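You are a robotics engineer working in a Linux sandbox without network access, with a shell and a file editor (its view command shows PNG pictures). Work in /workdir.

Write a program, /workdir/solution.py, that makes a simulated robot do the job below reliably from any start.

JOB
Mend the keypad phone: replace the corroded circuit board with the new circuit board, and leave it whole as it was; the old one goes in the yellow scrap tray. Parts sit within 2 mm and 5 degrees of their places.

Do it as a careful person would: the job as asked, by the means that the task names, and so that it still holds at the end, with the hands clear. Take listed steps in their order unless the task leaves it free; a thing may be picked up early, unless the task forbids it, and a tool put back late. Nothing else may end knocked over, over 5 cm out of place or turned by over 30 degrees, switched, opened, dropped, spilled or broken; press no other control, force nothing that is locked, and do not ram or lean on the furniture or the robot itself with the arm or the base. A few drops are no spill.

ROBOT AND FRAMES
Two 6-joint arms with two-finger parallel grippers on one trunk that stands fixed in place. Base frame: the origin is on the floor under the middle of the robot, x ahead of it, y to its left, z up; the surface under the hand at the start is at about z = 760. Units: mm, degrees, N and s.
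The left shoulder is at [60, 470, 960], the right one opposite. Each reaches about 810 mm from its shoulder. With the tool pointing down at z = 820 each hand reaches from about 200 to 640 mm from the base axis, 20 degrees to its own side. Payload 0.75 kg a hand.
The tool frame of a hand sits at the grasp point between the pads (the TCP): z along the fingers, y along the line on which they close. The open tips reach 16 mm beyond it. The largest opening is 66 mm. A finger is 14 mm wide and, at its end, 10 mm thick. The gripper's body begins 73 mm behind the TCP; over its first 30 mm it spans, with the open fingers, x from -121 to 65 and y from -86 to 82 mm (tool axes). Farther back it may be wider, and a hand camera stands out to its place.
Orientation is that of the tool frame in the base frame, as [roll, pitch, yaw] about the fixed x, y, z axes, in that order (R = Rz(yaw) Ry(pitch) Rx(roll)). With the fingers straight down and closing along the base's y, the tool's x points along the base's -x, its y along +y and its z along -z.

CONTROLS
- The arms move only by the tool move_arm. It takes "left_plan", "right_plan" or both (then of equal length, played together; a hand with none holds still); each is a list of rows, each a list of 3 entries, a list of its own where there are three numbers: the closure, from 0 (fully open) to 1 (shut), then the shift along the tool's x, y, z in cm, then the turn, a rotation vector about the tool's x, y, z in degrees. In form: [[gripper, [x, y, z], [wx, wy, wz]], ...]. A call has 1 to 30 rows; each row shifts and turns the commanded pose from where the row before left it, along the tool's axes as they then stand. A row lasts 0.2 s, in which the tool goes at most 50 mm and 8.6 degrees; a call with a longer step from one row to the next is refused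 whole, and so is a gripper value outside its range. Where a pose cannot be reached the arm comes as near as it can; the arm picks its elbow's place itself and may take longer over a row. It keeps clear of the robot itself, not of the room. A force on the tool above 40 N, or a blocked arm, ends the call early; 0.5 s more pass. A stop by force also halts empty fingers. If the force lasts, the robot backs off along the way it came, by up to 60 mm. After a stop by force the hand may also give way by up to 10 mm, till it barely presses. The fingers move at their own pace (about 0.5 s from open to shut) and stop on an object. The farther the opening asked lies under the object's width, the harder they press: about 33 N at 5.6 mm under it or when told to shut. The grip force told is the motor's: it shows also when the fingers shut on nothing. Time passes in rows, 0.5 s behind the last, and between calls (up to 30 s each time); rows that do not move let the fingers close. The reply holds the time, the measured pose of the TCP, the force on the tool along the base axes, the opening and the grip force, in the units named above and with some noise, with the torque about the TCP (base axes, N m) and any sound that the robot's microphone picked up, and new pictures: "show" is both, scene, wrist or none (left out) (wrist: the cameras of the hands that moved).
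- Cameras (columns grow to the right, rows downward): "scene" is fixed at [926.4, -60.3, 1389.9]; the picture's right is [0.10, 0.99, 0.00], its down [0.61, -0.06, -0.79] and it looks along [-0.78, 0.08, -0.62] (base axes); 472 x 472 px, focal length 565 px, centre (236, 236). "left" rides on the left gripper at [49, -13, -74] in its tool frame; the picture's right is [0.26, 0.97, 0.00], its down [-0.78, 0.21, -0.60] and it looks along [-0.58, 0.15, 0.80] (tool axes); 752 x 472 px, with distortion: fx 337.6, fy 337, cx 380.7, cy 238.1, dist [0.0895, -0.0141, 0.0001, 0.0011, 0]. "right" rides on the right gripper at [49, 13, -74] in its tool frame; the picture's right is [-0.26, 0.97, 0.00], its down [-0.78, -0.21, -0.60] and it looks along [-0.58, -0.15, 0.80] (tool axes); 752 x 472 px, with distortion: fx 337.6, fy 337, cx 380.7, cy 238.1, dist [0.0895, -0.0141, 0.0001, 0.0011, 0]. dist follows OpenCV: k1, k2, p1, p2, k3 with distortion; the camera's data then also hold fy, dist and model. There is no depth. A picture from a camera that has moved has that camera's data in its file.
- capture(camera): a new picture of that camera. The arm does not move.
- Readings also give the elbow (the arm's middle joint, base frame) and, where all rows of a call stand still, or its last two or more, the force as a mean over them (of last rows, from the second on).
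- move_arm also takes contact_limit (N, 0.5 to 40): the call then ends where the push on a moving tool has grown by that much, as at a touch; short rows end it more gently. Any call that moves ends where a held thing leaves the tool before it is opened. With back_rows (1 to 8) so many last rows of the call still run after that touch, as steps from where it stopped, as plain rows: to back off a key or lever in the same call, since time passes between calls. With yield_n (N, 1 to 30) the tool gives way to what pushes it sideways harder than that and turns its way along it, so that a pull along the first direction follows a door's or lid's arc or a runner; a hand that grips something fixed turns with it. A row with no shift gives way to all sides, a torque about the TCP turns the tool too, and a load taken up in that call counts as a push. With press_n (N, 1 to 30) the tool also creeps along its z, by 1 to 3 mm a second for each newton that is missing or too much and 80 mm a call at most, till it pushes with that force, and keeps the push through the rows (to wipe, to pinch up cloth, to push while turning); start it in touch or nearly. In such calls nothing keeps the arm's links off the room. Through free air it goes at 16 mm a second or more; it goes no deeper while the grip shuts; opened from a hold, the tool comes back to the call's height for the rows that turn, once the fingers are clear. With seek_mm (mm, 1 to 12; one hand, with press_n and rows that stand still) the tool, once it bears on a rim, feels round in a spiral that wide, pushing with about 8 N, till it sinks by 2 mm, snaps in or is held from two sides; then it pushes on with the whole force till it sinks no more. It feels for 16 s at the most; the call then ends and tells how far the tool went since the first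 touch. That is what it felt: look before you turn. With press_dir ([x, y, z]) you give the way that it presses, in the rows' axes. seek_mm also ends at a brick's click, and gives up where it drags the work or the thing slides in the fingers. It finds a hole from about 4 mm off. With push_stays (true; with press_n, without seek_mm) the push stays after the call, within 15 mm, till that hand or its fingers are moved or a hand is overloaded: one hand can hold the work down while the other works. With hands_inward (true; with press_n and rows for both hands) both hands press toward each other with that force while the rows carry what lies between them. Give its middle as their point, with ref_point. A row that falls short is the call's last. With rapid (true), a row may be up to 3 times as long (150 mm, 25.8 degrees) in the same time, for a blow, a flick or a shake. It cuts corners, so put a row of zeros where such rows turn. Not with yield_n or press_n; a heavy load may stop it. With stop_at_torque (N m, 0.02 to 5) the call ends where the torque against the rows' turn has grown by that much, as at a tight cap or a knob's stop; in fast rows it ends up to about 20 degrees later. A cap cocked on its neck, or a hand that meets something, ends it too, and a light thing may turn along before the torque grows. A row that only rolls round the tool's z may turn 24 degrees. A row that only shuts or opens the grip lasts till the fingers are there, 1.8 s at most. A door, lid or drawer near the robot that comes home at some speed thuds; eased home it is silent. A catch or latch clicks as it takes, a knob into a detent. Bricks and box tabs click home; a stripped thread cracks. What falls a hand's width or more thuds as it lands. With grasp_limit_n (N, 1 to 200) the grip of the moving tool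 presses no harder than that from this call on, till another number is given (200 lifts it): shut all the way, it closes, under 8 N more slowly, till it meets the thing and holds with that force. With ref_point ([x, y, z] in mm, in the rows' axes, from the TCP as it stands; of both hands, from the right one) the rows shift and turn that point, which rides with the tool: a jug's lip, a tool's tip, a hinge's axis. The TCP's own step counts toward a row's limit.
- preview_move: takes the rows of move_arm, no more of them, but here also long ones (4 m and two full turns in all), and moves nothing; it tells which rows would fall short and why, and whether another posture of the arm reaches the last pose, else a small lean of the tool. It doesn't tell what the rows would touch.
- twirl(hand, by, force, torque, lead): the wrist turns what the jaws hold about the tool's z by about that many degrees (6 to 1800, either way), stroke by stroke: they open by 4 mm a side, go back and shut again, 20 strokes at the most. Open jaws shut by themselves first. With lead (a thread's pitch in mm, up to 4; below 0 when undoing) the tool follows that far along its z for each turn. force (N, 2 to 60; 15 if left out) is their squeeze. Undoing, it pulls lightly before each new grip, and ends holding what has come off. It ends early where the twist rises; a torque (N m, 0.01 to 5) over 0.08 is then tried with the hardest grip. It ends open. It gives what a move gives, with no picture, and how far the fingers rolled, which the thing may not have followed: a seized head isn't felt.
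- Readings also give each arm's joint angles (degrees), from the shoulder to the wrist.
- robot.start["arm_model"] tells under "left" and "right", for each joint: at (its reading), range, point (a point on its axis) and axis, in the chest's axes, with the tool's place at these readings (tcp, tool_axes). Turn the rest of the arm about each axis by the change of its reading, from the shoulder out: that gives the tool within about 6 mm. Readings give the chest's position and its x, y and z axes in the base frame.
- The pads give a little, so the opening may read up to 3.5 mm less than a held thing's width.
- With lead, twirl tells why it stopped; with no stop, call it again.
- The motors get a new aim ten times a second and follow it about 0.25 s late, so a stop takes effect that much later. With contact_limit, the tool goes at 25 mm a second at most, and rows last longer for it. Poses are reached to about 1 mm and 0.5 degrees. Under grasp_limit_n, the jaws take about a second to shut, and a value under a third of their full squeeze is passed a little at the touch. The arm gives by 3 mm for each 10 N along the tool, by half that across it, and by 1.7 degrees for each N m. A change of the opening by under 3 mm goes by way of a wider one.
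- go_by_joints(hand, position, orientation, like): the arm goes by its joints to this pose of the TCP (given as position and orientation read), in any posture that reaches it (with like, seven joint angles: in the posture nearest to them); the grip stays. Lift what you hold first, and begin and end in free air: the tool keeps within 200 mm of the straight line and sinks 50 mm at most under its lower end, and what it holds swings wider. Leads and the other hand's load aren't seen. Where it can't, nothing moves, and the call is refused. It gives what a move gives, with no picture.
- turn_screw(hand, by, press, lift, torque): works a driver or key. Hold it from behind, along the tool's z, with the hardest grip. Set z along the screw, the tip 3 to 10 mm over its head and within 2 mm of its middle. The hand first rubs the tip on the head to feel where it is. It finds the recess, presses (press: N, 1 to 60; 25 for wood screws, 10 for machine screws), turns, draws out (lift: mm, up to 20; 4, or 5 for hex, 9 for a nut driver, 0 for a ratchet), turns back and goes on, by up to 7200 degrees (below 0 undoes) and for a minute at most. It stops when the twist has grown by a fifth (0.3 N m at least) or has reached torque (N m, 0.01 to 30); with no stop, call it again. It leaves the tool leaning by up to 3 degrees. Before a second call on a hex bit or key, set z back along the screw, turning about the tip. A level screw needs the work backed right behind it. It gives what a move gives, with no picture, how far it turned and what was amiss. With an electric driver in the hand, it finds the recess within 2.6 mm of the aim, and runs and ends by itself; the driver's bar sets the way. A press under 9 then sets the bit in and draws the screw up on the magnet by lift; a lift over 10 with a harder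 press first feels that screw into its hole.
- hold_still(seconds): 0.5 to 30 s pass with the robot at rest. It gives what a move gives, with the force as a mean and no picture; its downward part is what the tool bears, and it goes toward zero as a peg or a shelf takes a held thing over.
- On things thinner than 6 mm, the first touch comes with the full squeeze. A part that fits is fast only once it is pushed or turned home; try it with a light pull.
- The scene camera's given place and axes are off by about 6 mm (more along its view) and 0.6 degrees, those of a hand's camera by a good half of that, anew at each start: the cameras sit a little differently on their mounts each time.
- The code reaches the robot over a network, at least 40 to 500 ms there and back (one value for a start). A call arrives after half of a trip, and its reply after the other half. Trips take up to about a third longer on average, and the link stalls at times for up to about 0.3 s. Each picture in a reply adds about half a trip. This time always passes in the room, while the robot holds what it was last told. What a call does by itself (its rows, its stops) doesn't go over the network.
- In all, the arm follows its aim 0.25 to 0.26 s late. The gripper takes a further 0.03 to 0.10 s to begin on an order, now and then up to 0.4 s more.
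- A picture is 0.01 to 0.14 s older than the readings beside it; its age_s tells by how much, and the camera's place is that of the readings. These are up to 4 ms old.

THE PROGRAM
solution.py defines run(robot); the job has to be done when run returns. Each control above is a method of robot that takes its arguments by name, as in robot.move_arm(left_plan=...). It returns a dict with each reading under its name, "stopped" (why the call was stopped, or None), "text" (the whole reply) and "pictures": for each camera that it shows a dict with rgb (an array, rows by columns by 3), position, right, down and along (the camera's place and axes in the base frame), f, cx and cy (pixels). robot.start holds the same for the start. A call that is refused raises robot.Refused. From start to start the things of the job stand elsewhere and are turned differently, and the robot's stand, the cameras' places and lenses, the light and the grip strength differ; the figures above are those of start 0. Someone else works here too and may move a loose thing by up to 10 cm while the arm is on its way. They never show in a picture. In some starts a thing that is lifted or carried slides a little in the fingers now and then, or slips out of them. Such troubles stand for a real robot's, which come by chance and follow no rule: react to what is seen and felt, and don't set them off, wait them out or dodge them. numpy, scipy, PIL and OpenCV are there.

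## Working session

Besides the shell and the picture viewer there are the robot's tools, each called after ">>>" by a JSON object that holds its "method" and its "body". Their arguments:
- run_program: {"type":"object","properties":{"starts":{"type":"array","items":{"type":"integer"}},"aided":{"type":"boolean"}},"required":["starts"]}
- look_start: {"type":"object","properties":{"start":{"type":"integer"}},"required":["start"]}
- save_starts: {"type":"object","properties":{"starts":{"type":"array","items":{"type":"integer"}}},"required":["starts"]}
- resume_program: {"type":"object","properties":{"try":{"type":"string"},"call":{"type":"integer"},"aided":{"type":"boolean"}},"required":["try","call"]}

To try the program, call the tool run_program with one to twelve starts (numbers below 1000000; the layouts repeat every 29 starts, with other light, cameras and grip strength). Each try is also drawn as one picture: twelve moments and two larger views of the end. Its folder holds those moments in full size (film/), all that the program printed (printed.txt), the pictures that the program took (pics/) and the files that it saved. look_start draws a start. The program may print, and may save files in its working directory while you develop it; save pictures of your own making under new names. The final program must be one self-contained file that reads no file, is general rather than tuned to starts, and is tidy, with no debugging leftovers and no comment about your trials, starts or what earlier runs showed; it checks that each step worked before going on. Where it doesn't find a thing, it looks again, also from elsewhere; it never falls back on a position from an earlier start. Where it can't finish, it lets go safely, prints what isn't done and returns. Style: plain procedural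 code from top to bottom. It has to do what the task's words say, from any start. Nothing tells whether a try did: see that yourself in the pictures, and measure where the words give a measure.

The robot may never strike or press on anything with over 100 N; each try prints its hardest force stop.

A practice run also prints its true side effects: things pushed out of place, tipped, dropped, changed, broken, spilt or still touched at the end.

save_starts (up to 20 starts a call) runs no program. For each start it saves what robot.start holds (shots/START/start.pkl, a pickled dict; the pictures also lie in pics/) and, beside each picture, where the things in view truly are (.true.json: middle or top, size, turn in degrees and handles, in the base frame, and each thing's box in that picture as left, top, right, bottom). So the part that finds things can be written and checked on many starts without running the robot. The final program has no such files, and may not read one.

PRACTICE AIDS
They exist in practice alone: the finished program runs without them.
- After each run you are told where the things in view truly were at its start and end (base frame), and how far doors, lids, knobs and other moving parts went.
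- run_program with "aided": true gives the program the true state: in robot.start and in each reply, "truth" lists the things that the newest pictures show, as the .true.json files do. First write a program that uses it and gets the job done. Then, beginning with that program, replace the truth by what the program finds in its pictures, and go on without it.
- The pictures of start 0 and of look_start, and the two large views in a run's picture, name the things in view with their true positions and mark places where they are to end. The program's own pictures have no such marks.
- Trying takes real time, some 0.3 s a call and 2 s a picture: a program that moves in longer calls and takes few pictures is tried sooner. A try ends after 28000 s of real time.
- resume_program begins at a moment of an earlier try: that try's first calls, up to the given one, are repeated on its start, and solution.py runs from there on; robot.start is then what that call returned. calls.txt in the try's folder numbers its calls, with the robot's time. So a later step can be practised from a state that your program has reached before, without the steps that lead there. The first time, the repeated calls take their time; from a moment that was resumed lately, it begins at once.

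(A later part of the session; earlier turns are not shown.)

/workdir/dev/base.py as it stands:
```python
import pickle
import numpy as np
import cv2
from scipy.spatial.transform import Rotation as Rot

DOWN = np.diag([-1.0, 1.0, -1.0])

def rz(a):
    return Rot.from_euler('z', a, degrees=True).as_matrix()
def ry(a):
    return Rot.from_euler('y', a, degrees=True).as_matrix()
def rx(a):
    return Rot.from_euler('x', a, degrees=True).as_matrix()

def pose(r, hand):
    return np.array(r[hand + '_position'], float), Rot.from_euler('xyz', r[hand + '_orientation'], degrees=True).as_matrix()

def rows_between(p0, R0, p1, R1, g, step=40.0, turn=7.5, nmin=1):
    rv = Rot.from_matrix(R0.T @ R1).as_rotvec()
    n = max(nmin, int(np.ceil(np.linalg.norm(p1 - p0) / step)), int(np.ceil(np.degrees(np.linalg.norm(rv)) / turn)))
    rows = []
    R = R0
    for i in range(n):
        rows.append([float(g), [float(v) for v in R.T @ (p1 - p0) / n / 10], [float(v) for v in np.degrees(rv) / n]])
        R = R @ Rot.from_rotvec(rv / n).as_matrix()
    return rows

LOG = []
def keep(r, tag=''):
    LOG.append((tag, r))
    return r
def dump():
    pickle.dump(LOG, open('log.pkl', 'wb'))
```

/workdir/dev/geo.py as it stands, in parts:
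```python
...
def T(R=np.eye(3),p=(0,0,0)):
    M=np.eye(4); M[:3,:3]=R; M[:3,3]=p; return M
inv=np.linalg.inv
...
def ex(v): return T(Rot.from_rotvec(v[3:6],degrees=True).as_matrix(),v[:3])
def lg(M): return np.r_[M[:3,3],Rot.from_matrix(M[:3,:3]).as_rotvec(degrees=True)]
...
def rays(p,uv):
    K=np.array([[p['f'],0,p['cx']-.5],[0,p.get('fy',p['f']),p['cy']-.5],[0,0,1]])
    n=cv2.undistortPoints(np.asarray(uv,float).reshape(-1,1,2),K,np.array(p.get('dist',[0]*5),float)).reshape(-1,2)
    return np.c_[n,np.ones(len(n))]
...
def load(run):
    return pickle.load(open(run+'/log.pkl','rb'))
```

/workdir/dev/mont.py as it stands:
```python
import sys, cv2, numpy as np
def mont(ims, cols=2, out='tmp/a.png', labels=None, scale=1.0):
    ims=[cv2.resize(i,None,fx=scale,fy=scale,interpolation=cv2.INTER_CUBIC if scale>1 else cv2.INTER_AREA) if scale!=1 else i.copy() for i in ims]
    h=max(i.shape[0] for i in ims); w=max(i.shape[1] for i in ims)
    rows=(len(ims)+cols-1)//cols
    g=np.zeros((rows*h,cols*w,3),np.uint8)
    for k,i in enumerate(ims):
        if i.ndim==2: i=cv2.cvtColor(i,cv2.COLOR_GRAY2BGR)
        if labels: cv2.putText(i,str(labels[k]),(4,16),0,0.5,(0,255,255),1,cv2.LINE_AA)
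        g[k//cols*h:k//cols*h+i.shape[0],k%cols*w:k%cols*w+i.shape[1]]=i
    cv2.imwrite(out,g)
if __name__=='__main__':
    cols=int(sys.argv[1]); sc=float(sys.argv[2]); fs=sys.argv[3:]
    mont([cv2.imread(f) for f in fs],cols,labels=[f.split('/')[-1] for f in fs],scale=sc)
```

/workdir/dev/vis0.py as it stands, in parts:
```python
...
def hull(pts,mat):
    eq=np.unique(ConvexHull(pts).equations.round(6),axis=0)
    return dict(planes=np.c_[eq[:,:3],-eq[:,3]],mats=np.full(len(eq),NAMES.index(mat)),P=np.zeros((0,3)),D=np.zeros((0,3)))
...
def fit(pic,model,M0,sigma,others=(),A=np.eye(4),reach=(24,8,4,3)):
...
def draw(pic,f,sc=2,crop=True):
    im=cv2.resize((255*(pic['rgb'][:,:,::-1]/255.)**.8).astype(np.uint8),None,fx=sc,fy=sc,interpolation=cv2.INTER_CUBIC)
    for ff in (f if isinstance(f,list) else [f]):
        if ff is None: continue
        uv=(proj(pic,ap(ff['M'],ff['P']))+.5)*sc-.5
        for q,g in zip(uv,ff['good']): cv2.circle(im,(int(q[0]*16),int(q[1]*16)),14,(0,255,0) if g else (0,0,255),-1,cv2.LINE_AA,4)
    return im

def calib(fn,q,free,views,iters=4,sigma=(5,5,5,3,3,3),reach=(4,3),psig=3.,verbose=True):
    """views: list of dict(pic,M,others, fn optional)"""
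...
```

View /workdir/tmp/a.png

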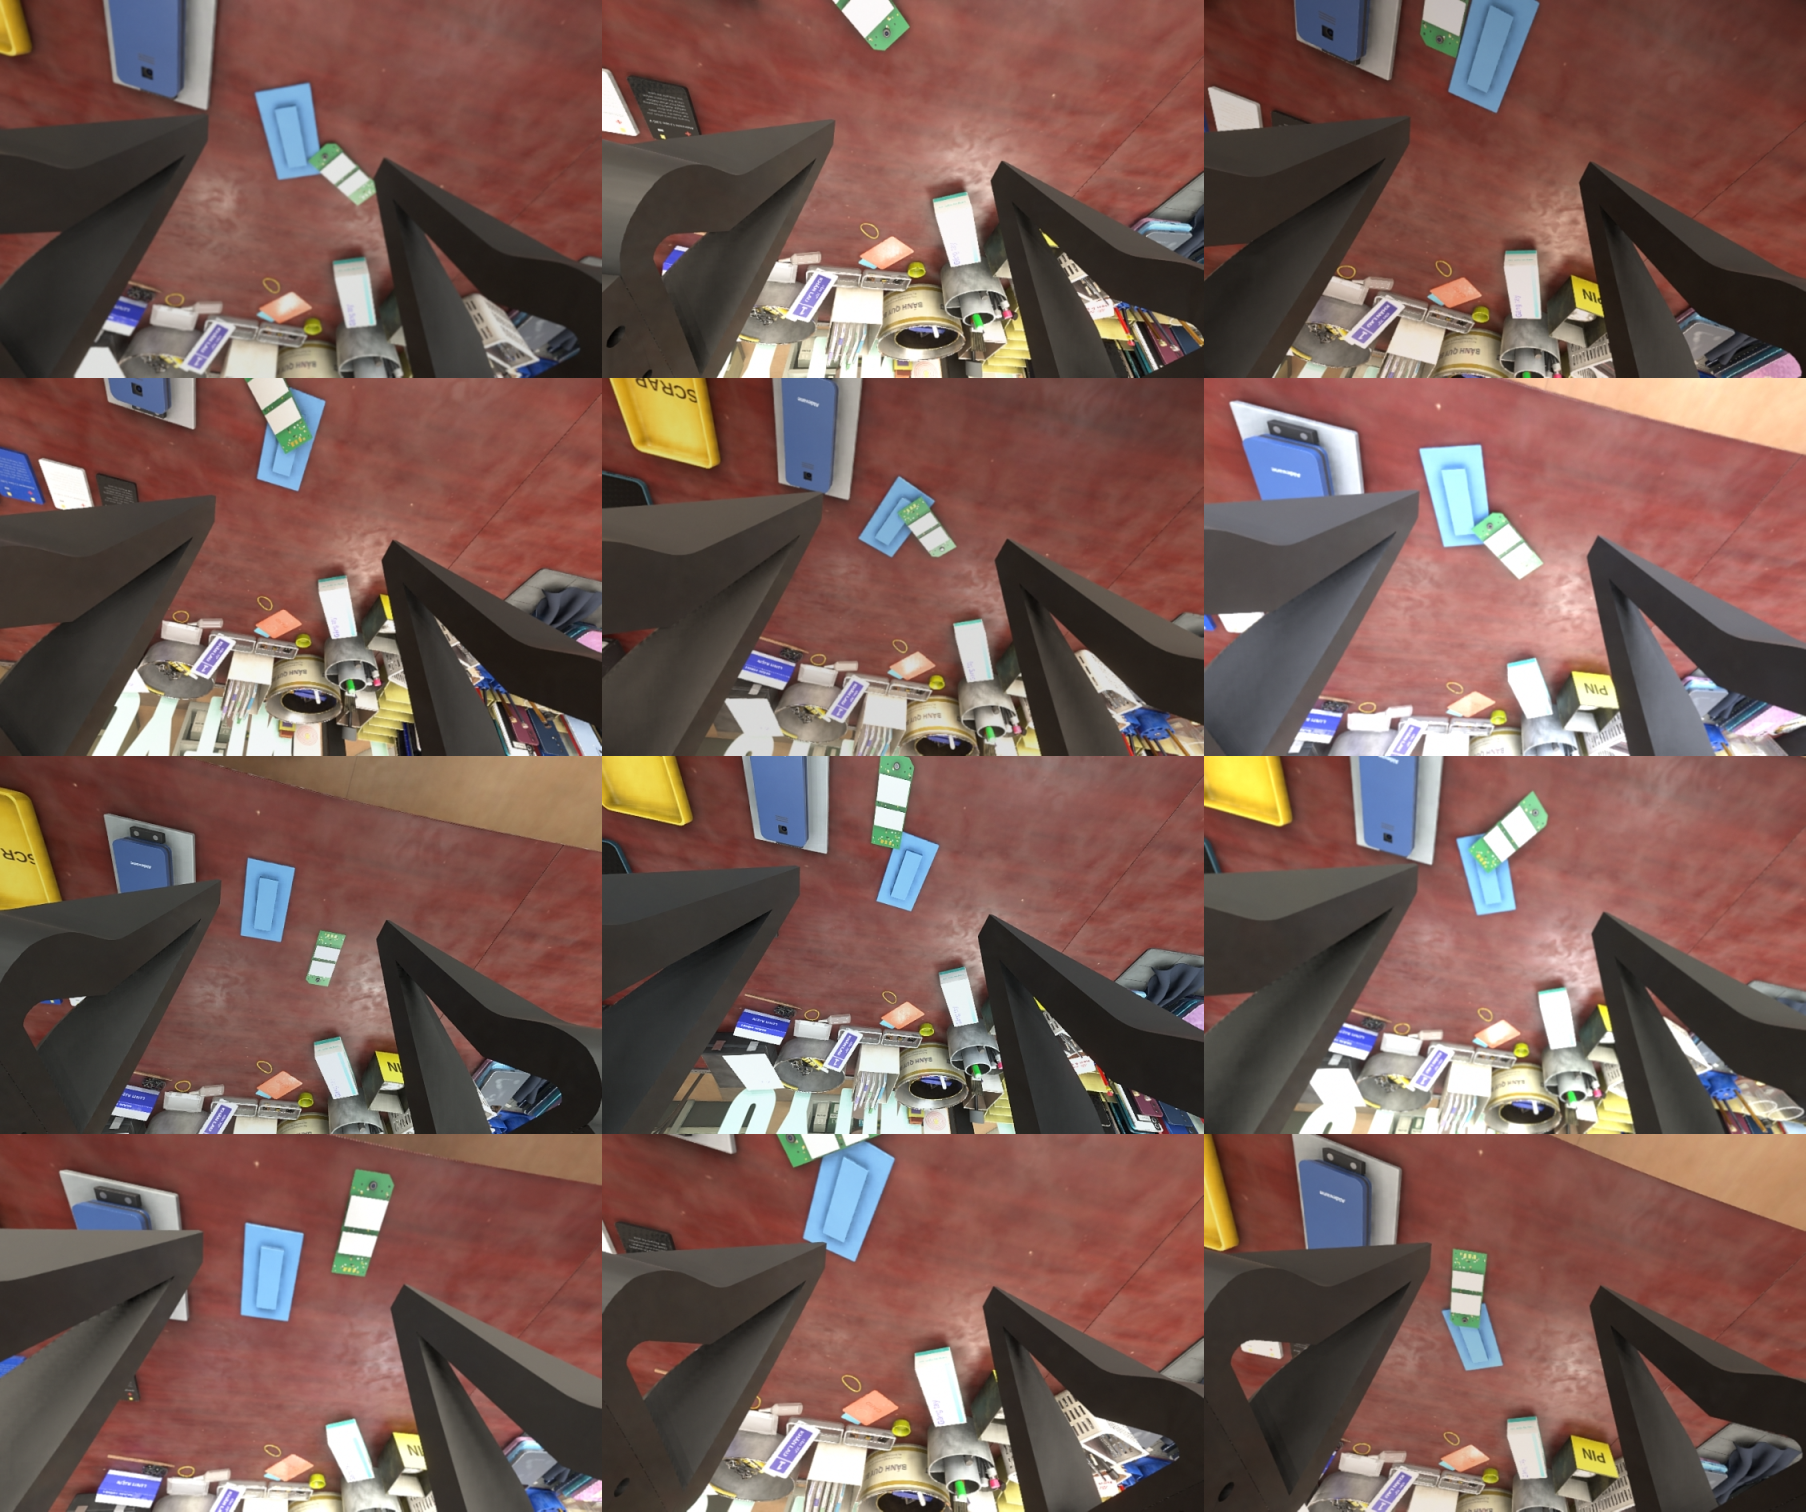

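```bash
cd /workdir; cat >> dev/vis0.py <<'EOF'

MOUNT={'left':ex(np.array([48.55,-12.86,-73.33,-31.16,-24.01,72.44])),'right':ex(np.array([48.55,12.86,-73.33,-25.66,-33.36,100.8]))}
FQ=dict(a=5.2,a2=5.2,t=1.2,zt=18.,b1=20.,b2=20.,c=22.,y0=0.)
def fingers(q,opening,mat='finger'):
    out=[]
    for s in (-1,1):
        y=opening/2+q['y0']
        tip=np.array([[q['a'],y,q['zt']],[q['a'],y+q['t'],q['zt']],[-q['a2'],y+q['t'],q['zt']],[-q['a2'],y,q['zt']]])*[1,s,1]
        base=np.array([[q['b1'],y,-30],[q['b1'],y+q['c'],-30],[-q['b2'],y+q['c'],-30],[-q['b2'],y,-30]])*[1,s,1]
        h=hull(np.vstack([tip,tip+(base-tip)*1.8]),mat)
        if mat!='finger':
            P=[];D=[]
            for a,b,k,e in [(tip[0],tip[3],10,1),(tip[1],base[1],25,.65),(tip[3],base[3],35,.9)]:
                P.append(a+np.outer((np.arange(k)+.5)/k*e,b-a)); D.append(np.tile((b-a)/np.linalg.norm(b-a),(k,1)))
            h['P']=np.vstack(P);h['D']=np.vstack(D)
        out.append(h)
    return out
EOF
cat > tmp/t4.py <<'EOF'
import sys; sys.path.insert(0,'/workdir/dev')
from vis0 import *
import vis0
L=load('runs/004_start0')
# initial guess from hand-picked lines in start 0 (left): upper edge of right finger, far edge
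p=L[11][1]['pictures']['left']; C=MOUNT['left']@np.eye(4)
C[:3,3]+=[-.5,2.8,-2]
for uv in [(481,197),(600,262),(466.5,223),(490,350),(516,470)]:
    d=rays(p,[uv])[0]@C[:3,:3].T
    print(uv,C[:3,3]+d*(33-C[1,3])/d[1])
for uv in [(259,177),(200,290),(95,470)]:
    d=rays(p,[uv])[0]@C[:3,:3].T
    print(uv,C[:3,3]+d*(-33-C[1,3])/d[1])
def res(x):
    q=dict(FQ,b1=x[0],c=x[1]); out=[]
    for s,uv in [(1,(600,262)),(-1,(0,162))]:
        a=np.array([5.2,s*34.2,16.2]); b=np.array([x[0],s*(33+x[1]),-30]); d=rays(p,[uv])[0]@C[:3,:3].T
        n=np.cross(b-a,d); out.append(n@(a-C[:3,3])/np.linalg.norm(n))
    return out
print(least_squares(res,[20,20]).x)
EOF
python3 tmp/t4.py
```

```text
(481, 197) [ 5.48 33.   15.59]
(600, 262) [ 21.89  33.   -33.04]
(466.5, 223) [-4.94 33.   16.31]
(490, 350) [-13.06  33.   -25.84]
(516, 470) [-16.7   33.   -48.52]
(259, 177) [ -5.58 -33.    16.52]
(200, 290) [-11.23 -33.   -24.41]
(95, 470) [-13.4  -33.   -55.13]
[15.91 17.66]
```

```bash
cd /workdir; cat > tmp/t4.py <<'EOF'
import sys; sys.path.insert(0,'/workdir/dev')
from vis0 import *
L=load('runs/004_start0')
q=dict(FQ,zt=16.3,b1=15.9,b2=13,c=17.7)
views=[]
for i in range(32):
    s=pickle.load(open(f'shots/{i}/start.pkl','rb'))
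    for h in ('left','right'):
        f=fit(s['pictures'][h],fingers(q,66,'dark'),inv(MOUNT[h]),[2.5,2.5,2.5,.3,.3,.3],reach=(30,10,4,3))
        views.append(dict(pic=s['pictures'][h],M=f['M'],h=h,fn=lambda q:fingers(q,66,'dark')))
for it in range(4):
    q,fs=calib(None,q,['a','t','b1','b2','c'],views,iters=2,sigma=[2.5,2.5,2.5,.3,.3,.3],psig=.5)
    q['a2']=q['a']
    D=np.array([lg(inv(v['M'])@inv(MOUNT[v['h']])) for v in views]); print('mean',D.mean(0),'sd',D.std(0)); 
    for v in views:
        v['M']=fit(v['pic'],fingers(q,66,'dark'),inv(MOUNT[v['h']]),[2.5,2.5,2.5,.3,.3,.3],reach=(30,10,4,3))['M']
D=np.array([lg(inv(v['M'])@inv(MOUNT[v['h']])) for v in views]); print('mean',D[::2].mean(0),D[1::2].mean(0),'sd',D.std(0)); print(D[:12])
mont([draw(v['pic'],f,1) for v,f in list(zip(views,fs))[:6]],2)
EOF
python3 tmp/t4.py | grep -v '^ ' | cut -c1-200
```

```text
a=5.38(0.50), t=-0.62(0.50), b1=16.50(0.50), b2=13.10(0.50), c=14.62(0.50)
q [0 0 0 0 0 0 0 0 0 0 0 0 0 0 0 0 0 0 0 0 0 0 0 0 0 0 0 0 0 0 0 0 0 0 0 0 0 0 0 0 0 0 0 0 0 0 0 0 0 0 0 0 0 0 0 0 0 0 0 0 0 0 0 0] rms [0 0 0 0 0 0 0 0 0 0 0 0 0 0 0 0 0 0 0 0 0 0 0 0 0 0 0 0 0 0 0 0
mean [-2.84 -0.   -0.17  0.04 -0.17  0.01] sd [2.74 2.28 3.32 0.58 0.12 0.17]Traceback (most recent call last):
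  File "/workdir/tmp/t4.py", line 16, in <module>
    v['M']=fit(v['pic'],fingers(q,66,'dark'),inv(MOUNT[v['h']]),[2.5,2.5,2.5,.3,.3,.3],reach=(30,10,4,3))['M']
           ~~~~~~~~~~~~~~~~~~~~~~~~~~~~~~~~~~~~~~~~~~~~~~~~~~~~~~~~~~~~~~~~~~~~~~~~~~~~~~~~~~~~~~~~~~~~~~^^^^^
TypeError: 'NoneType' object is not subscriptable
```

View /workdir/tmp/a.png

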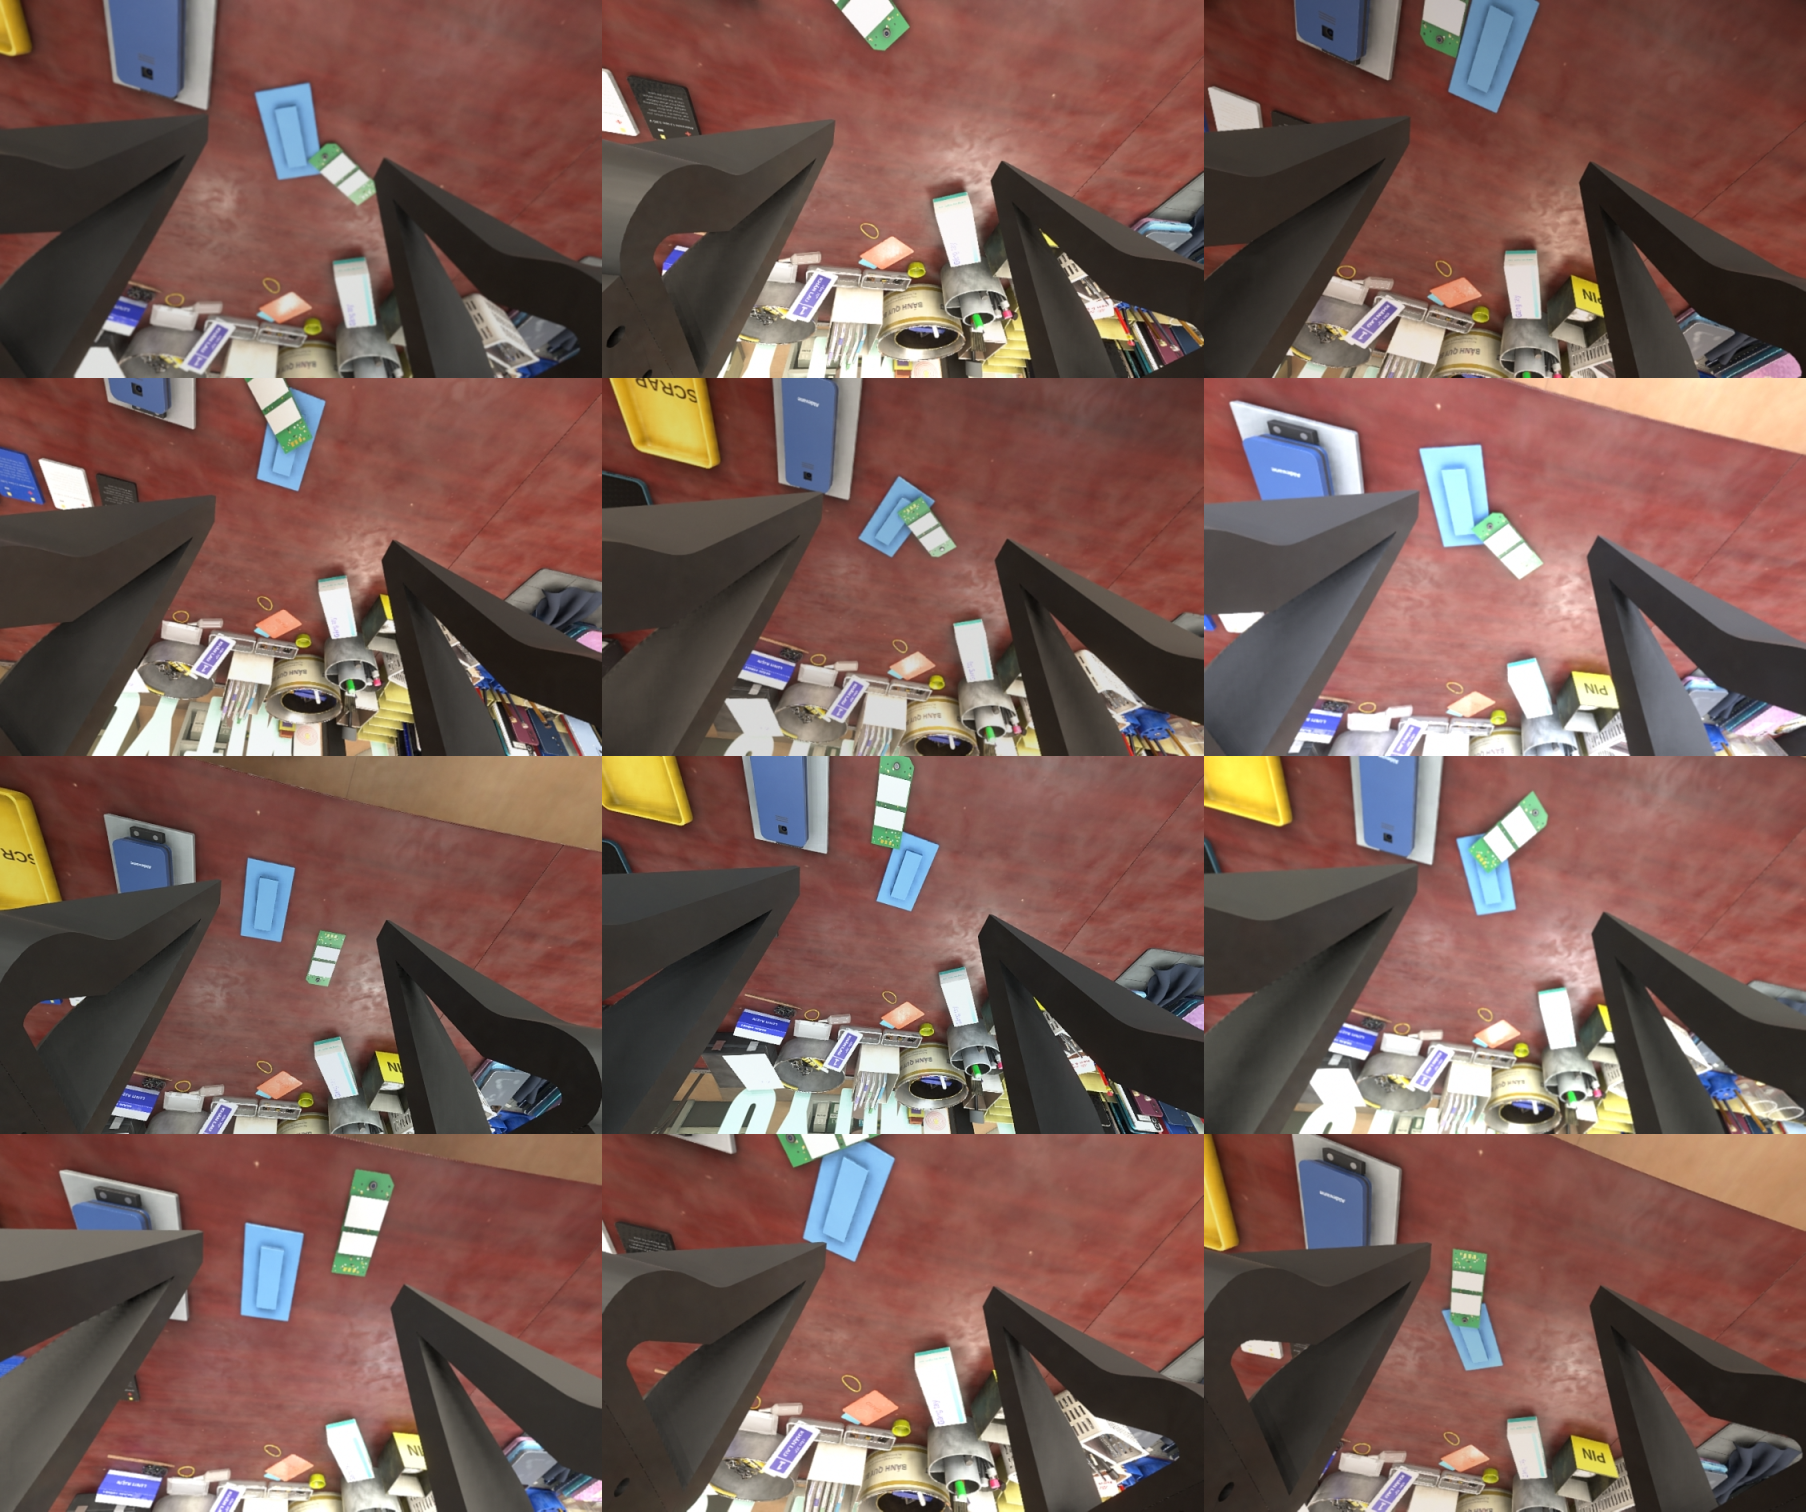

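```bash
cd /workdir; cat > tmp/t4.py <<'EOF'
import sys; sys.path.insert(0,'/workdir/dev')
from vis0 import *
L=load('runs/004_start0')
q=dict(FQ,zt=16.3,b1=15.9,b2=13,c=17.7,t=.8)
views=[];fs=[]
for i in range(2):
    s=pickle.load(open(f'shots/{i}/start.pkl','rb'))
    for h in ('left','right'):
        f=fit(s['pictures'][h],fingers(q,66,'dark'),inv(MOUNT[h]),[2.5,2.5,2.5,.3,.3,.3],reach=(30,10,4,3))
        views.append(dict(pic=s['pictures'][h],M=f['M'],h=h,fn=lambda q:fingers(q,66,'dark'))); fs.append(f)
        print(f['q'],lg(inv(f['M'])@inv(MOUNT[h])))
def br(p): return dict(p,rgb=(255*(p['rgb']/255.)**.6).astype(np.uint8))
mont([draw(br(v['pic']),f,1.2) for v,f in list(zip(views,fs))[:6]],2)
EOF
python3 tmp/t4.py
```

```text
0.8642857142857143 [-0.65  3.03 -1.86  0.14 -0.04  0.1 ]
0.7642857142857142 [ 0.27  2.48 -4.25 -0.18 -0.15 -0.08]
0.7 [ 0.44 -4.81 -4.95  0.2  -0.05 -0.14]
0.7214285714285714 [-8.84  0.79  1.34 -0.58 -0.02  0.14]
```

View /workdir/tmp/a.png

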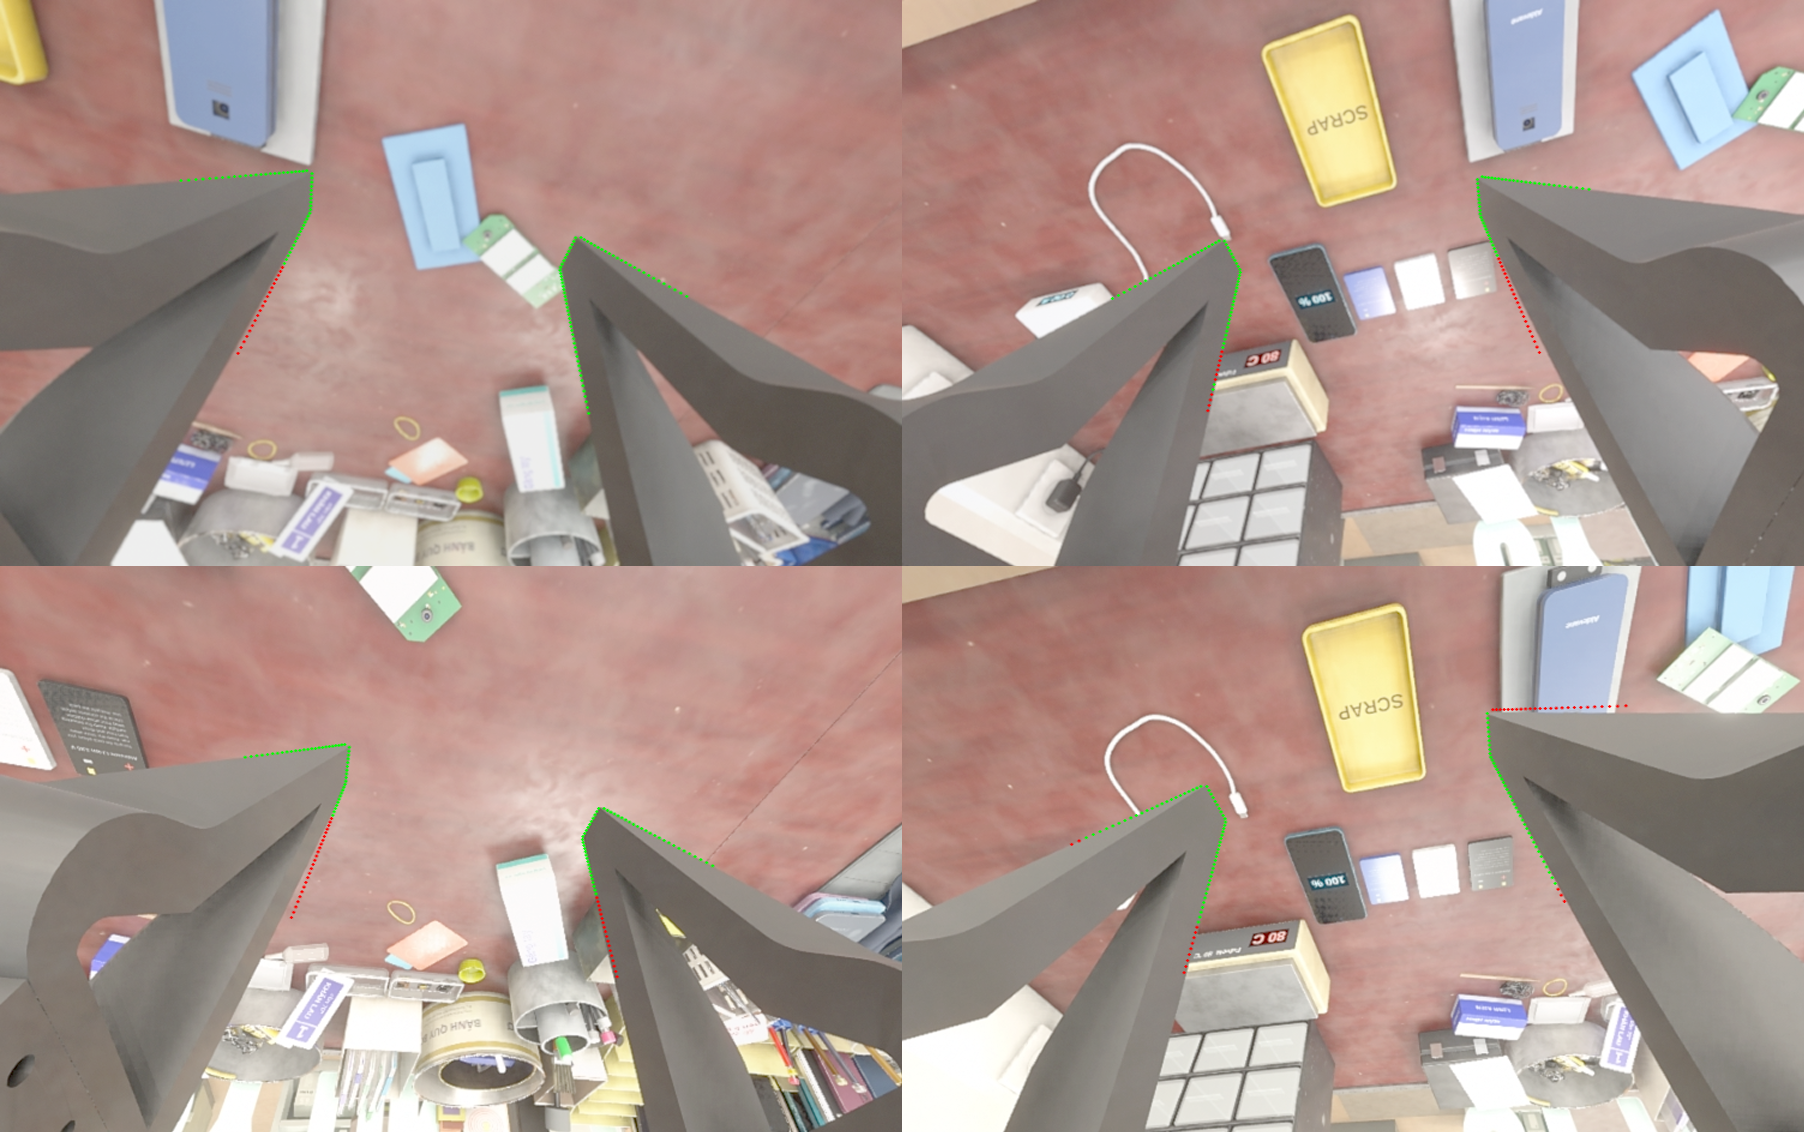

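```bash
cd /workdir; python3 - <<'EOF'
s=open('dev/vis0.py').read()
s=s.replace("base=np.array([[q['b1'],y,-30],[q['b1'],y+q['c'],-30],[-q['b2'],y+q['c'],-30],[-q['b2'],y,-30]])*[1,s,1]","base=np.array([[q['b1'],y+q['y1'],-30],[q['b1'],y+q['c'],-30],[-q['b2'],y+q['c'],-30],[-q['b2'],y+q['y1'],-30]])*[1,s,1]")
s=s.replace("y0=0.)","y0=0.,y1=1.)").replace("(tip[1],base[1],25,.65),(tip[3],base[3],35,.9)","(tip[1],base[1],30,.8),(tip[3],base[3],40,1.2)")
open('dev/vis0.py','w').write(s)
EOF
cat > tmp/t4.py <<'EOF'
import sys; sys.path.insert(0,'/workdir/dev')
from vis0 import *
q=dict(FQ,zt=16.3,b1=15.9,b2=12,c=17.7,t=.8,y1=1.5)
views=[]
S=[3,3,3,.35,.35,.35]
for i in range(32):
    s=pickle.load(open(f'shots/{i}/start.pkl','rb'))
    for h in ('left','right'):
        views.append(dict(pic=s['pictures'][h],h=h,fn=lambda q:fingers(q,66,'dark')))
for it in range(6):
    for v in views:
        v['M']=fit(v['pic'],fingers(q,66,'dark'),inv(MOUNT[v['h']]),S,reach=(40,14,4,3))['M']
    q,fs=calib(None,q,['a','b1','b2','c','y1'],views,iters=2,sigma=[3,3,3,.01,.01,.01],psig=1,verbose=False)
    q['a2']=q['a']
    D=np.array([lg(inv(v['M'])@inv(MOUNT[v['h']])) for v in views]); print({k:round(float(v),2) for k,v in q.items()},np.mean([f['q'] for f in fs]),np.mean([f['rms'] for f in fs]));print('mean',D[::2].mean(0),D[1::2].mean(0),'sd',D.std(0)); 
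print(np.c_[D,[f['q'] for f in fs]][:20])
def br(p): return dict(p,rgb=(255*(p['rgb']/255.)**.6).astype(np.uint8))
mont([draw(br(v['pic']),f,1.) for v,f in list(zip(views,fs))[:4]],2)
EOF
python3 tmp/t4.py
```

```text
{'a': 5.18, 'a2': 5.18, 't': 0.8, 'zt': 16.3, 'b1': 15.37, 'b2': 17.91, 'c': 19.12, 'y0': 0.0, 'y1': 3.36} 0.72021484375 0.3157130501061006
mean [-2.9  -0.23 -0.35 -0.11 -0.16 -0.34] [-2.51  0.33 -1.17  0.24 -0.14  0.31] sd [2.74 2.26 3.28 0.3  0.14 0.38]
{'a': 4.99, 'a2': 4.99, 't': 0.8, 'zt': 16.3, 'b1': 14.89, 'b2': 20.89, 'c': 20.01, 'y0': 0.0, 'y1': 4.23} 0.8774229805424528 0.3406897122636943
mean [-3.07 -0.19 -0.21  0.04 -0.16 -0.24] [-2.72  0.32 -0.97  0.04 -0.17  0.21] sd [2.82 2.27 3.54 0.15 0.12 0.27]
{'a': 5.16, 'a2': 5.16, 't': 0.8, 'zt': 16.3, 'b1': 14.85, 'b2': 20.79, 'c': 20.46, 'y0': 0.0, 'y1': 4.2} 0.8851879935290781 0.240166459593807
mean [-3.06 -0.2  -0.04  0.1  -0.06 -0.18] [-2.7   0.32 -0.83 -0.01 -0.05  0.13] sd [2.81 2.29 3.52 0.14 0.15 0.21]
{'a': 5.0, 'a2': 5.0, 't': 0.8, 'zt': 16.3, 'b1': 14.59, 'b2': 20.94, 'c': 20.81, 'y0': 0.0, 'y1': 4.2} 0.8842095884583234 0.23674236127329085
mean [-3.21 -0.19 -0.03  0.11 -0.09 -0.16] [-2.85  0.31 -0.81 -0.03 -0.09  0.11] sd [2.82 2.28 3.52 0.15 0.14 0.2 ]
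{'a': 5.16, 'a2': 5.16, 't': 0.8, 'zt': 16.3, 'b1': 14.63, 'b2': 20.86, 'c': 20.99, 'y0': 0.0, 'y1': 4.21} 0.8845019352435116 0.2379227440003552
mean [-3.08 -0.19 -0.04  0.11 -0.01 -0.14] [-2.72  0.31 -0.83 -0.03 -0.01  0.09] sd [2.81 2.28 3.52 0.15 0.14 0.19]
{'a': 5.01, 'a2': 5.01, 't': 0.8, 'zt': 16.3, 'b1': 14.46, 'b2': 21.0, 'c': 21.17, 'y0': 0.0, 'y1': 4.22} 0.883819577648575 0.23949438819618915
mean [-3.2  -0.19 -0.02  0.11 -0.05 -0.13] [-2.85  0.31 -0.81 -0.03 -0.06  0.09] sd [2.82 2.28 3.52 0.15 0.14 0.18]
[[-0.75  2.68 -2.21 -0.19  0.06 -0.02  0.94]
 [ 0.13  2.86 -4.5   0.16 -0.14  0.01  0.96]
 [ 0.36 -5.   -5.29  0.15 -0.03 -0.07  0.96]
 [-8.84  1.3   1.52  0.28 -0.17 -0.08  0.82]
 [-0.93  2.87  0.53  0.17 -0.02 -0.2   0.94]
 [-3.09 -0.19  2.17 -0.29 -0.17  0.4   0.96]
 [-1.   -0.1  -0.26  0.04 -0.09 -0.25  0.9 ]
 [ 1.35  1.12 -2.34  0.05 -0.    0.21  0.96]
 [-4.13 -2.34  3.21  0.19 -0.05  0.    0.84]
 [-5.24 -1.22 -1.79 -0.15  0.02  0.12  0.8 ]
 [-2.81  0.17 -0.26  0.04  0.03 -0.13  0.93]
 [-3.71  0.06 -0.39 -0.15  0.09 -0.08  0.84]
 [ 3.32 -1.04 -5.77 -0.09 -0.14 -0.05  0.91]
 [ 0.48  3.12  0.58 -0.16  0.03  0.22  0.89]
 [-3.91  4.62  3.94  0.19 -0.02 -0.16  0.93]
 [-8.92  1.81  5.74 -0.22 -0.08  0.05  0.91]
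 [-5.13  0.1   2.37  0.23 -0.19 -0.2   0.92]
 [-2.69 -2.26  2.04 -0.23  0.06  0.14  0.79]
 [-9.41  2.31  7.53  0.22 -0.12 -0.26  0.77]
 [-2.68 -1.6   0.06  0.07  0.21  0.36  0.64]]
```

```bash
cd /workdir; cat > tmp/t4.py <<'EOF'
import sys; sys.path.insert(0,'/workdir/dev')
from vis0 import *
q={'a': 5.08, 'a2': 5.08, 't': 0.8, 'zt': 16.3, 'b1': 14.46, 'b2': 21.0, 'c': 21.17, 'y0': 0.0, 'y1': 4.22}
views=[];fs=[]
S=[3,3,3,.35,.35,.35]
for i,h in [(7,'right'),(9,'left'),(9,'right'),(4,'right')]:
    s=pickle.load(open(f'shots/{i}/start.pkl','rb'))
    f=fit(s['pictures'][h],fingers(q,66,'dark'),inv(MOUNT[h]),S,reach=(40,14,4,3)); fs.append(f)
    views.append(dict(pic=s['pictures'][h])); print(f['q'],lg(inv(f['M'])@inv(MOUNT[h])),f['sd'])
def br(p): return dict(p,rgb=(255*(p['rgb']/255.)**.6).astype(np.uint8))
mont([draw(br(v['pic']),f,1.2) for v,f in list(zip(views,fs))[:4]],2)
EOF
python3 tmp/t4.py
```

```text
0.90625 [-8.87  1.8   5.71 -0.23  0.    0.04] [0.08 0.08 0.21 0.17 0.19 0.13]
0.5 [-6.69 -0.56  1.26  0.35 -0.03 -0.11] [0.18 0.24 0.56 0.26 0.27 0.25]
0.6375 [-2.65 -1.62  0.07  0.1   0.28  0.34] [0.13 0.12 0.35 0.23 0.26 0.19]
0.79375 [-5.2  -1.22 -1.78 -0.15  0.11  0.12] [0.1  0.09 0.24 0.18 0.24 0.16]
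```

View /workdir/tmp/a.png

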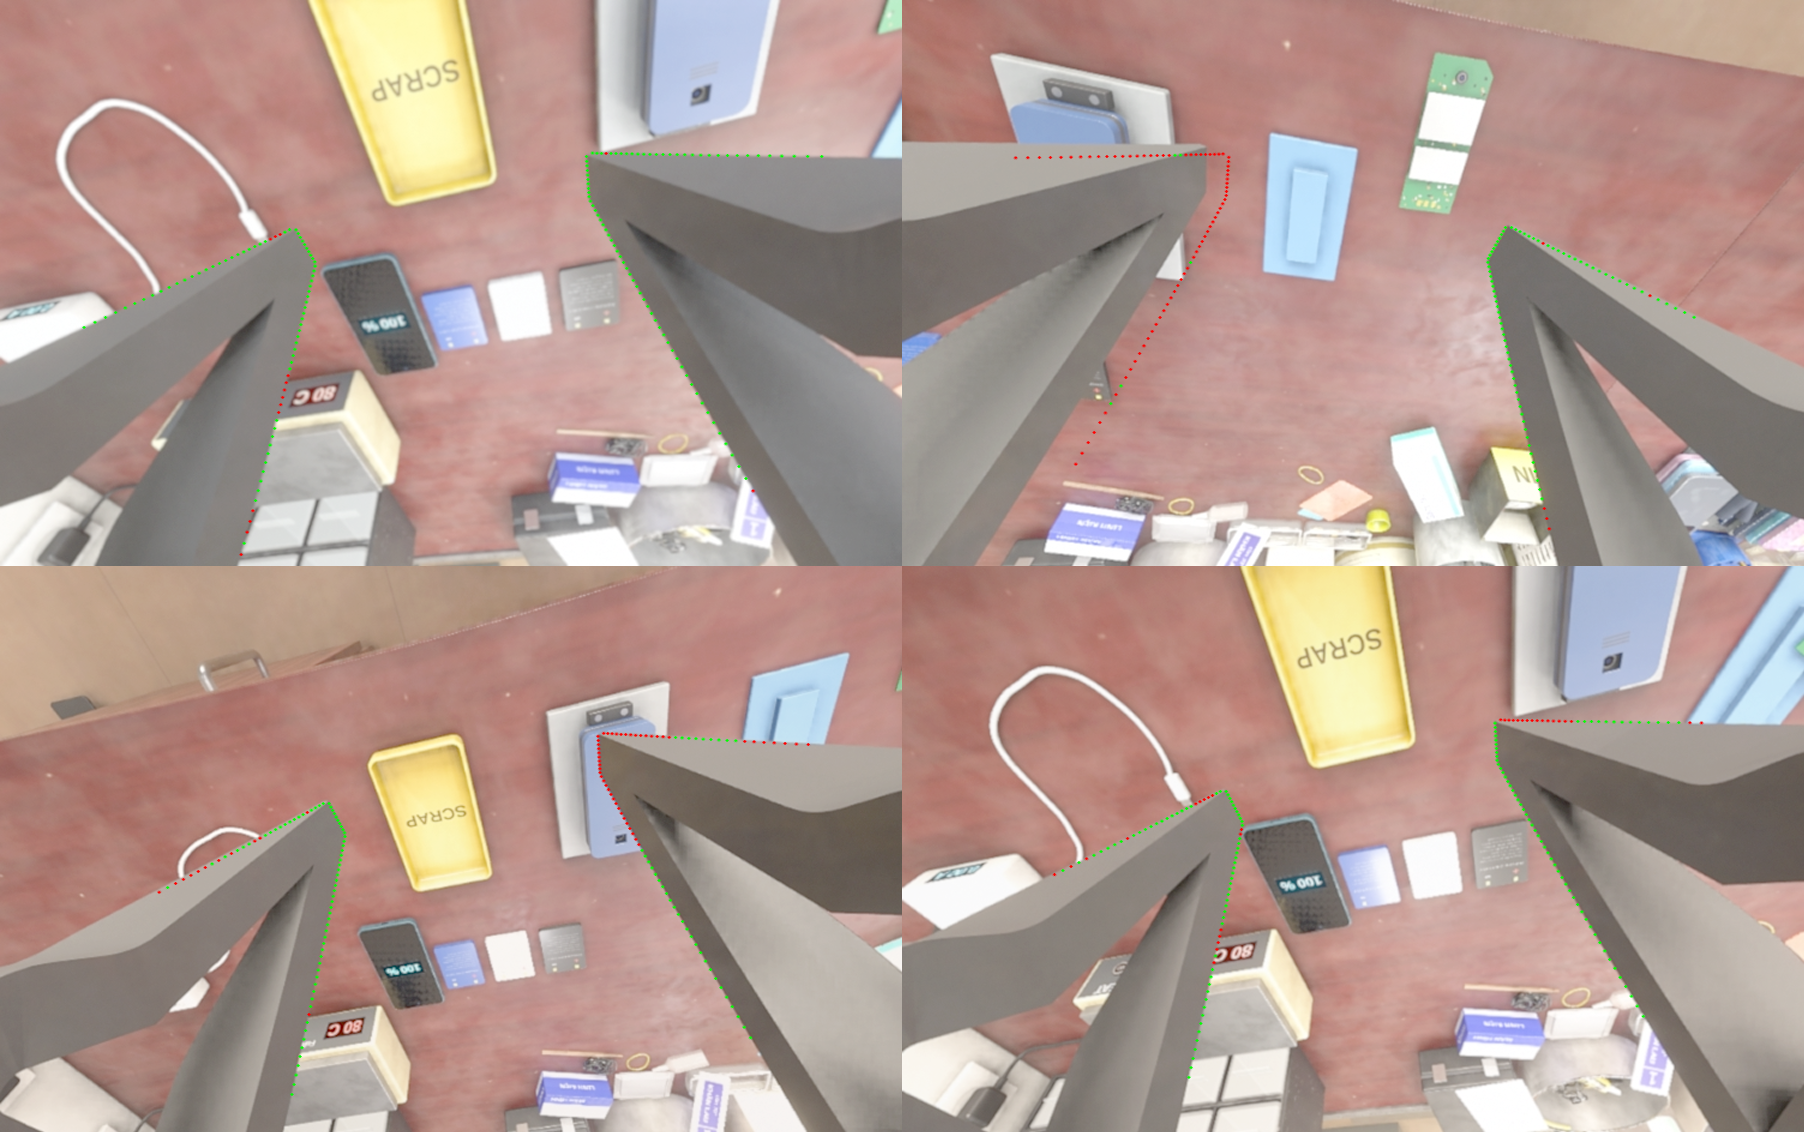

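```bash
cd /workdir; cat > dev/e2.py <<'EOF'
def run(robot):
    r = keep(robot.start, 'start')
    cmd = {h: pose(r, h) for h in ('left', 'right')}
    def go(h, p, R, g=0, show='none', wait=1, **k):
        p = np.array(p, float)
        rows = rows_between(*cmd[h], p, R, g, **k) + [[g, [0, 0, 0], [0, 0, 0]]] * wait
        r = keep(robot.move_arm(**{h + '_plan': rows}, show=show), (h, p, R))
        cmd[h] = (p, R)
        return r
    go('right', [300, -300, 1050], DOWN)
    print(robot.preview_move(left_plan=[[0,[0,0,1],[0,0,0]]])['text'])
    c = np.array([330., -50, 880])
    go('left', c, DOWN, show='wrist')
    keep(robot.hold_still(seconds=2), ('left', c, DOWN))
    print(robot.preview_move(left_plan=[[0,[0,0,100],[0,0,0]]]))
    for ax in range(3):
        for d in [-4, -8, -12, -16, -20, -16, -12, -8, -4, 0, 4, 8, 12, 16, 20, 0]:
            go('left', c + np.eye(3)[ax] * d, DOWN, show='wrist' if d in (-20, 20) else 'none', wait=0)
    for f in (rx, ry, rz):
        for d in [-1, -2, -3, -4, -3, -2, -1, 0, 1, 2, 3, 4, 0]:
            go('left', c, f(d) @ DOWN, show='wrist' if d in (-4, 4) else 'none', wait=0)
    r = keep(robot.go_by_joints(hand='left', position=[330, -50, 890], orientation=[180, 0, 180]), ('left', c + [0,0,10], DOWN))
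    print(r['text'])
    cmd['left'] = (c + [0,0,10], DOWN)
    go('left', c + [0,0,40], DOWN)
    go('left', c, DOWN)
    dump()
EOF
cat dev/base.py dev/e2.py > solution.py
cat > dev/kin.py <<'EOF'
from geo import *
def fk(m,q):
    M=np.eye(4)
    for j in range(7):
        a=np.array(m['axis'][j]); p=np.array(m['point'][j])
        if not a.any(): continue
        R=Rot.from_rotvec(a/np.linalg.norm(a)*(q[j]-m['at'][j]),degrees=True).as_matrix()
        M=M@T(R,p-R@p)
    return T(p=(0,0,960))@M@T(Rot.from_matrix(np.array(m['tool_axes']).T).as_matrix(),m['tcp'])
ACT=[0,1,3,4,5,6]
def jacq(m,q):
    M=fk(m,q)
    return np.array([lg(inv(M)@fk(m,q+np.eye(7)[j]*.01))*100 for j in ACT]).T
def ik(m,M,q):
    q=np.array(q,float)
    for i in range(5):
        q[ACT]+=np.linalg.solve(jacq(m,q),lg(inv(fk(m,q))@M))
    return q
EOF
```

```text
(no output)
```

>>> {"method": "run_program", "body": {"starts": [0]}}

```text
start 0: the program ran to its end; ended at 122 s after 95 calls; force stops 0; side effects: none; picture: runs/005_start0/film.png
truly, at the start (base frame, mm): new circuit board middle [463.0, 187.0, 765.0], turned 151.0 degrees; inner frame middle [350.0, -50.0, 792.0], turned -90.0 degrees; blue back cover middle [350.0, -50.0, 798.0], turned -90.0 degrees; yellow scrap tray top [350.0, -215.0, 764.0], turned -90.0 degrees; board rest middle [431.0, 101.0, 765.0], turned -63.0 degrees; keypad phone holder middle [350.0, -50.0, 774.0], turned -90.0 degrees; yellow scrap tray middle [350.0, -215.0, 771.0], turned -90.0 degrees; spare battery middle [565.0, -110.0, 763.0], turned -90.0 degrees; charging plug middle [423.0, -380.0, 763.0], turned -90.0 degrees; spare battery middle [565.0, -175.0, 763.0], turned -90.0 degrees; spare battery middle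 [565.0, -240.0, 763.0], turned -90.0 degrees; phone with a flat battery middle [550.0, -310.0, 764.0], turned 90.0 degrees
truly, at the end (base frame, mm): new circuit board middle [463.0, 187.0, 765.0], turned 151.0 degrees; inner frame middle [350.0, -50.0, 792.0], turned -90.0 degrees; blue back cover middle [350.0, -50.0, 798.0], turned -90.0 degrees; yellow scrap tray top [350.0, -215.0, 764.0], turned -90.0 degrees; keypad phone holder middle [350.0, -50.0, 774.0], turned -90.0 degrees; yellow scrap tray middle [350.0, -215.0, 771.0], turned -90.0 degrees; board rest middle [431.0, 101.0, 765.0], turned -63.0 degrees; spare battery middle [565.0, -110.0, 763.0], turned -90.0 degrees; spare battery middle [565.0, -175.0, 763.0], turned -90.0 degrees; spare battery middle [565.0, -240.0, 763.0], turned -90.0 degrees; charging plug middle [423.0, -380.0, 763.0], turned -90.0 degrees; charging cable middle [391.0, -463.0, 763.0]; phone with a flat battery middle [550.0, -310.0, 764.0], turned 90.0 degrees
every row is in reach
{'stopped': None, 'text': 'left hand would fall short: row 1 (row 1: joint 2 at its end (1 is at the shoulder); short by 820.0 mm and 0.0 degrees; no clear posture reaches the last pose from here)', 'left hand would fall short': 'row 1 (row 1: joint 2 at its end (1 is at the shoulder); short by 820.0 mm and 0.0 degrees; no clear posture reaches the last pose from here)', 'pictures': {}}
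time: 119.2
left_position: [330.7, -47.7, 889.6]
left_orientation: [179.2, -0.2, -179.9]
left_ft_force: [-3.4, 5.2, -1.3]
left_wrist_torque: [-0.03, -0.05, -0.01]
left_opening: 66.3
left_gripper_force: 0.1
left_joint angles: [62.6, 59.6, 0.0, 24.9, -0.2, 96.4, 62.5]
left_elbow: [191.7, 216.1, 1061.0]
right_position: [300.0, -300.7, 1055.1]
right_orientation: [179.6, -0.1, -180.0]
right_ft_force: [-0.2, 0.0, -0.3]
right_wrist_torque: [-0.01, 0.0, -0.02]
right_opening: 65.9
right_gripper_force: 0.0
right_joint angles: [35.2, -12.1, 0.0, 104.1, 0.3, 88.0, 35.1]
right_elbow: [54.3, -473.9, 1268.7]
chest position: [-0.8, 0.6, 959.9]
chest axes: [[1.0, 0.0, 0.0], [0.0, 1.0, 0.0], [0.0, 0.0, 1.0]]
```

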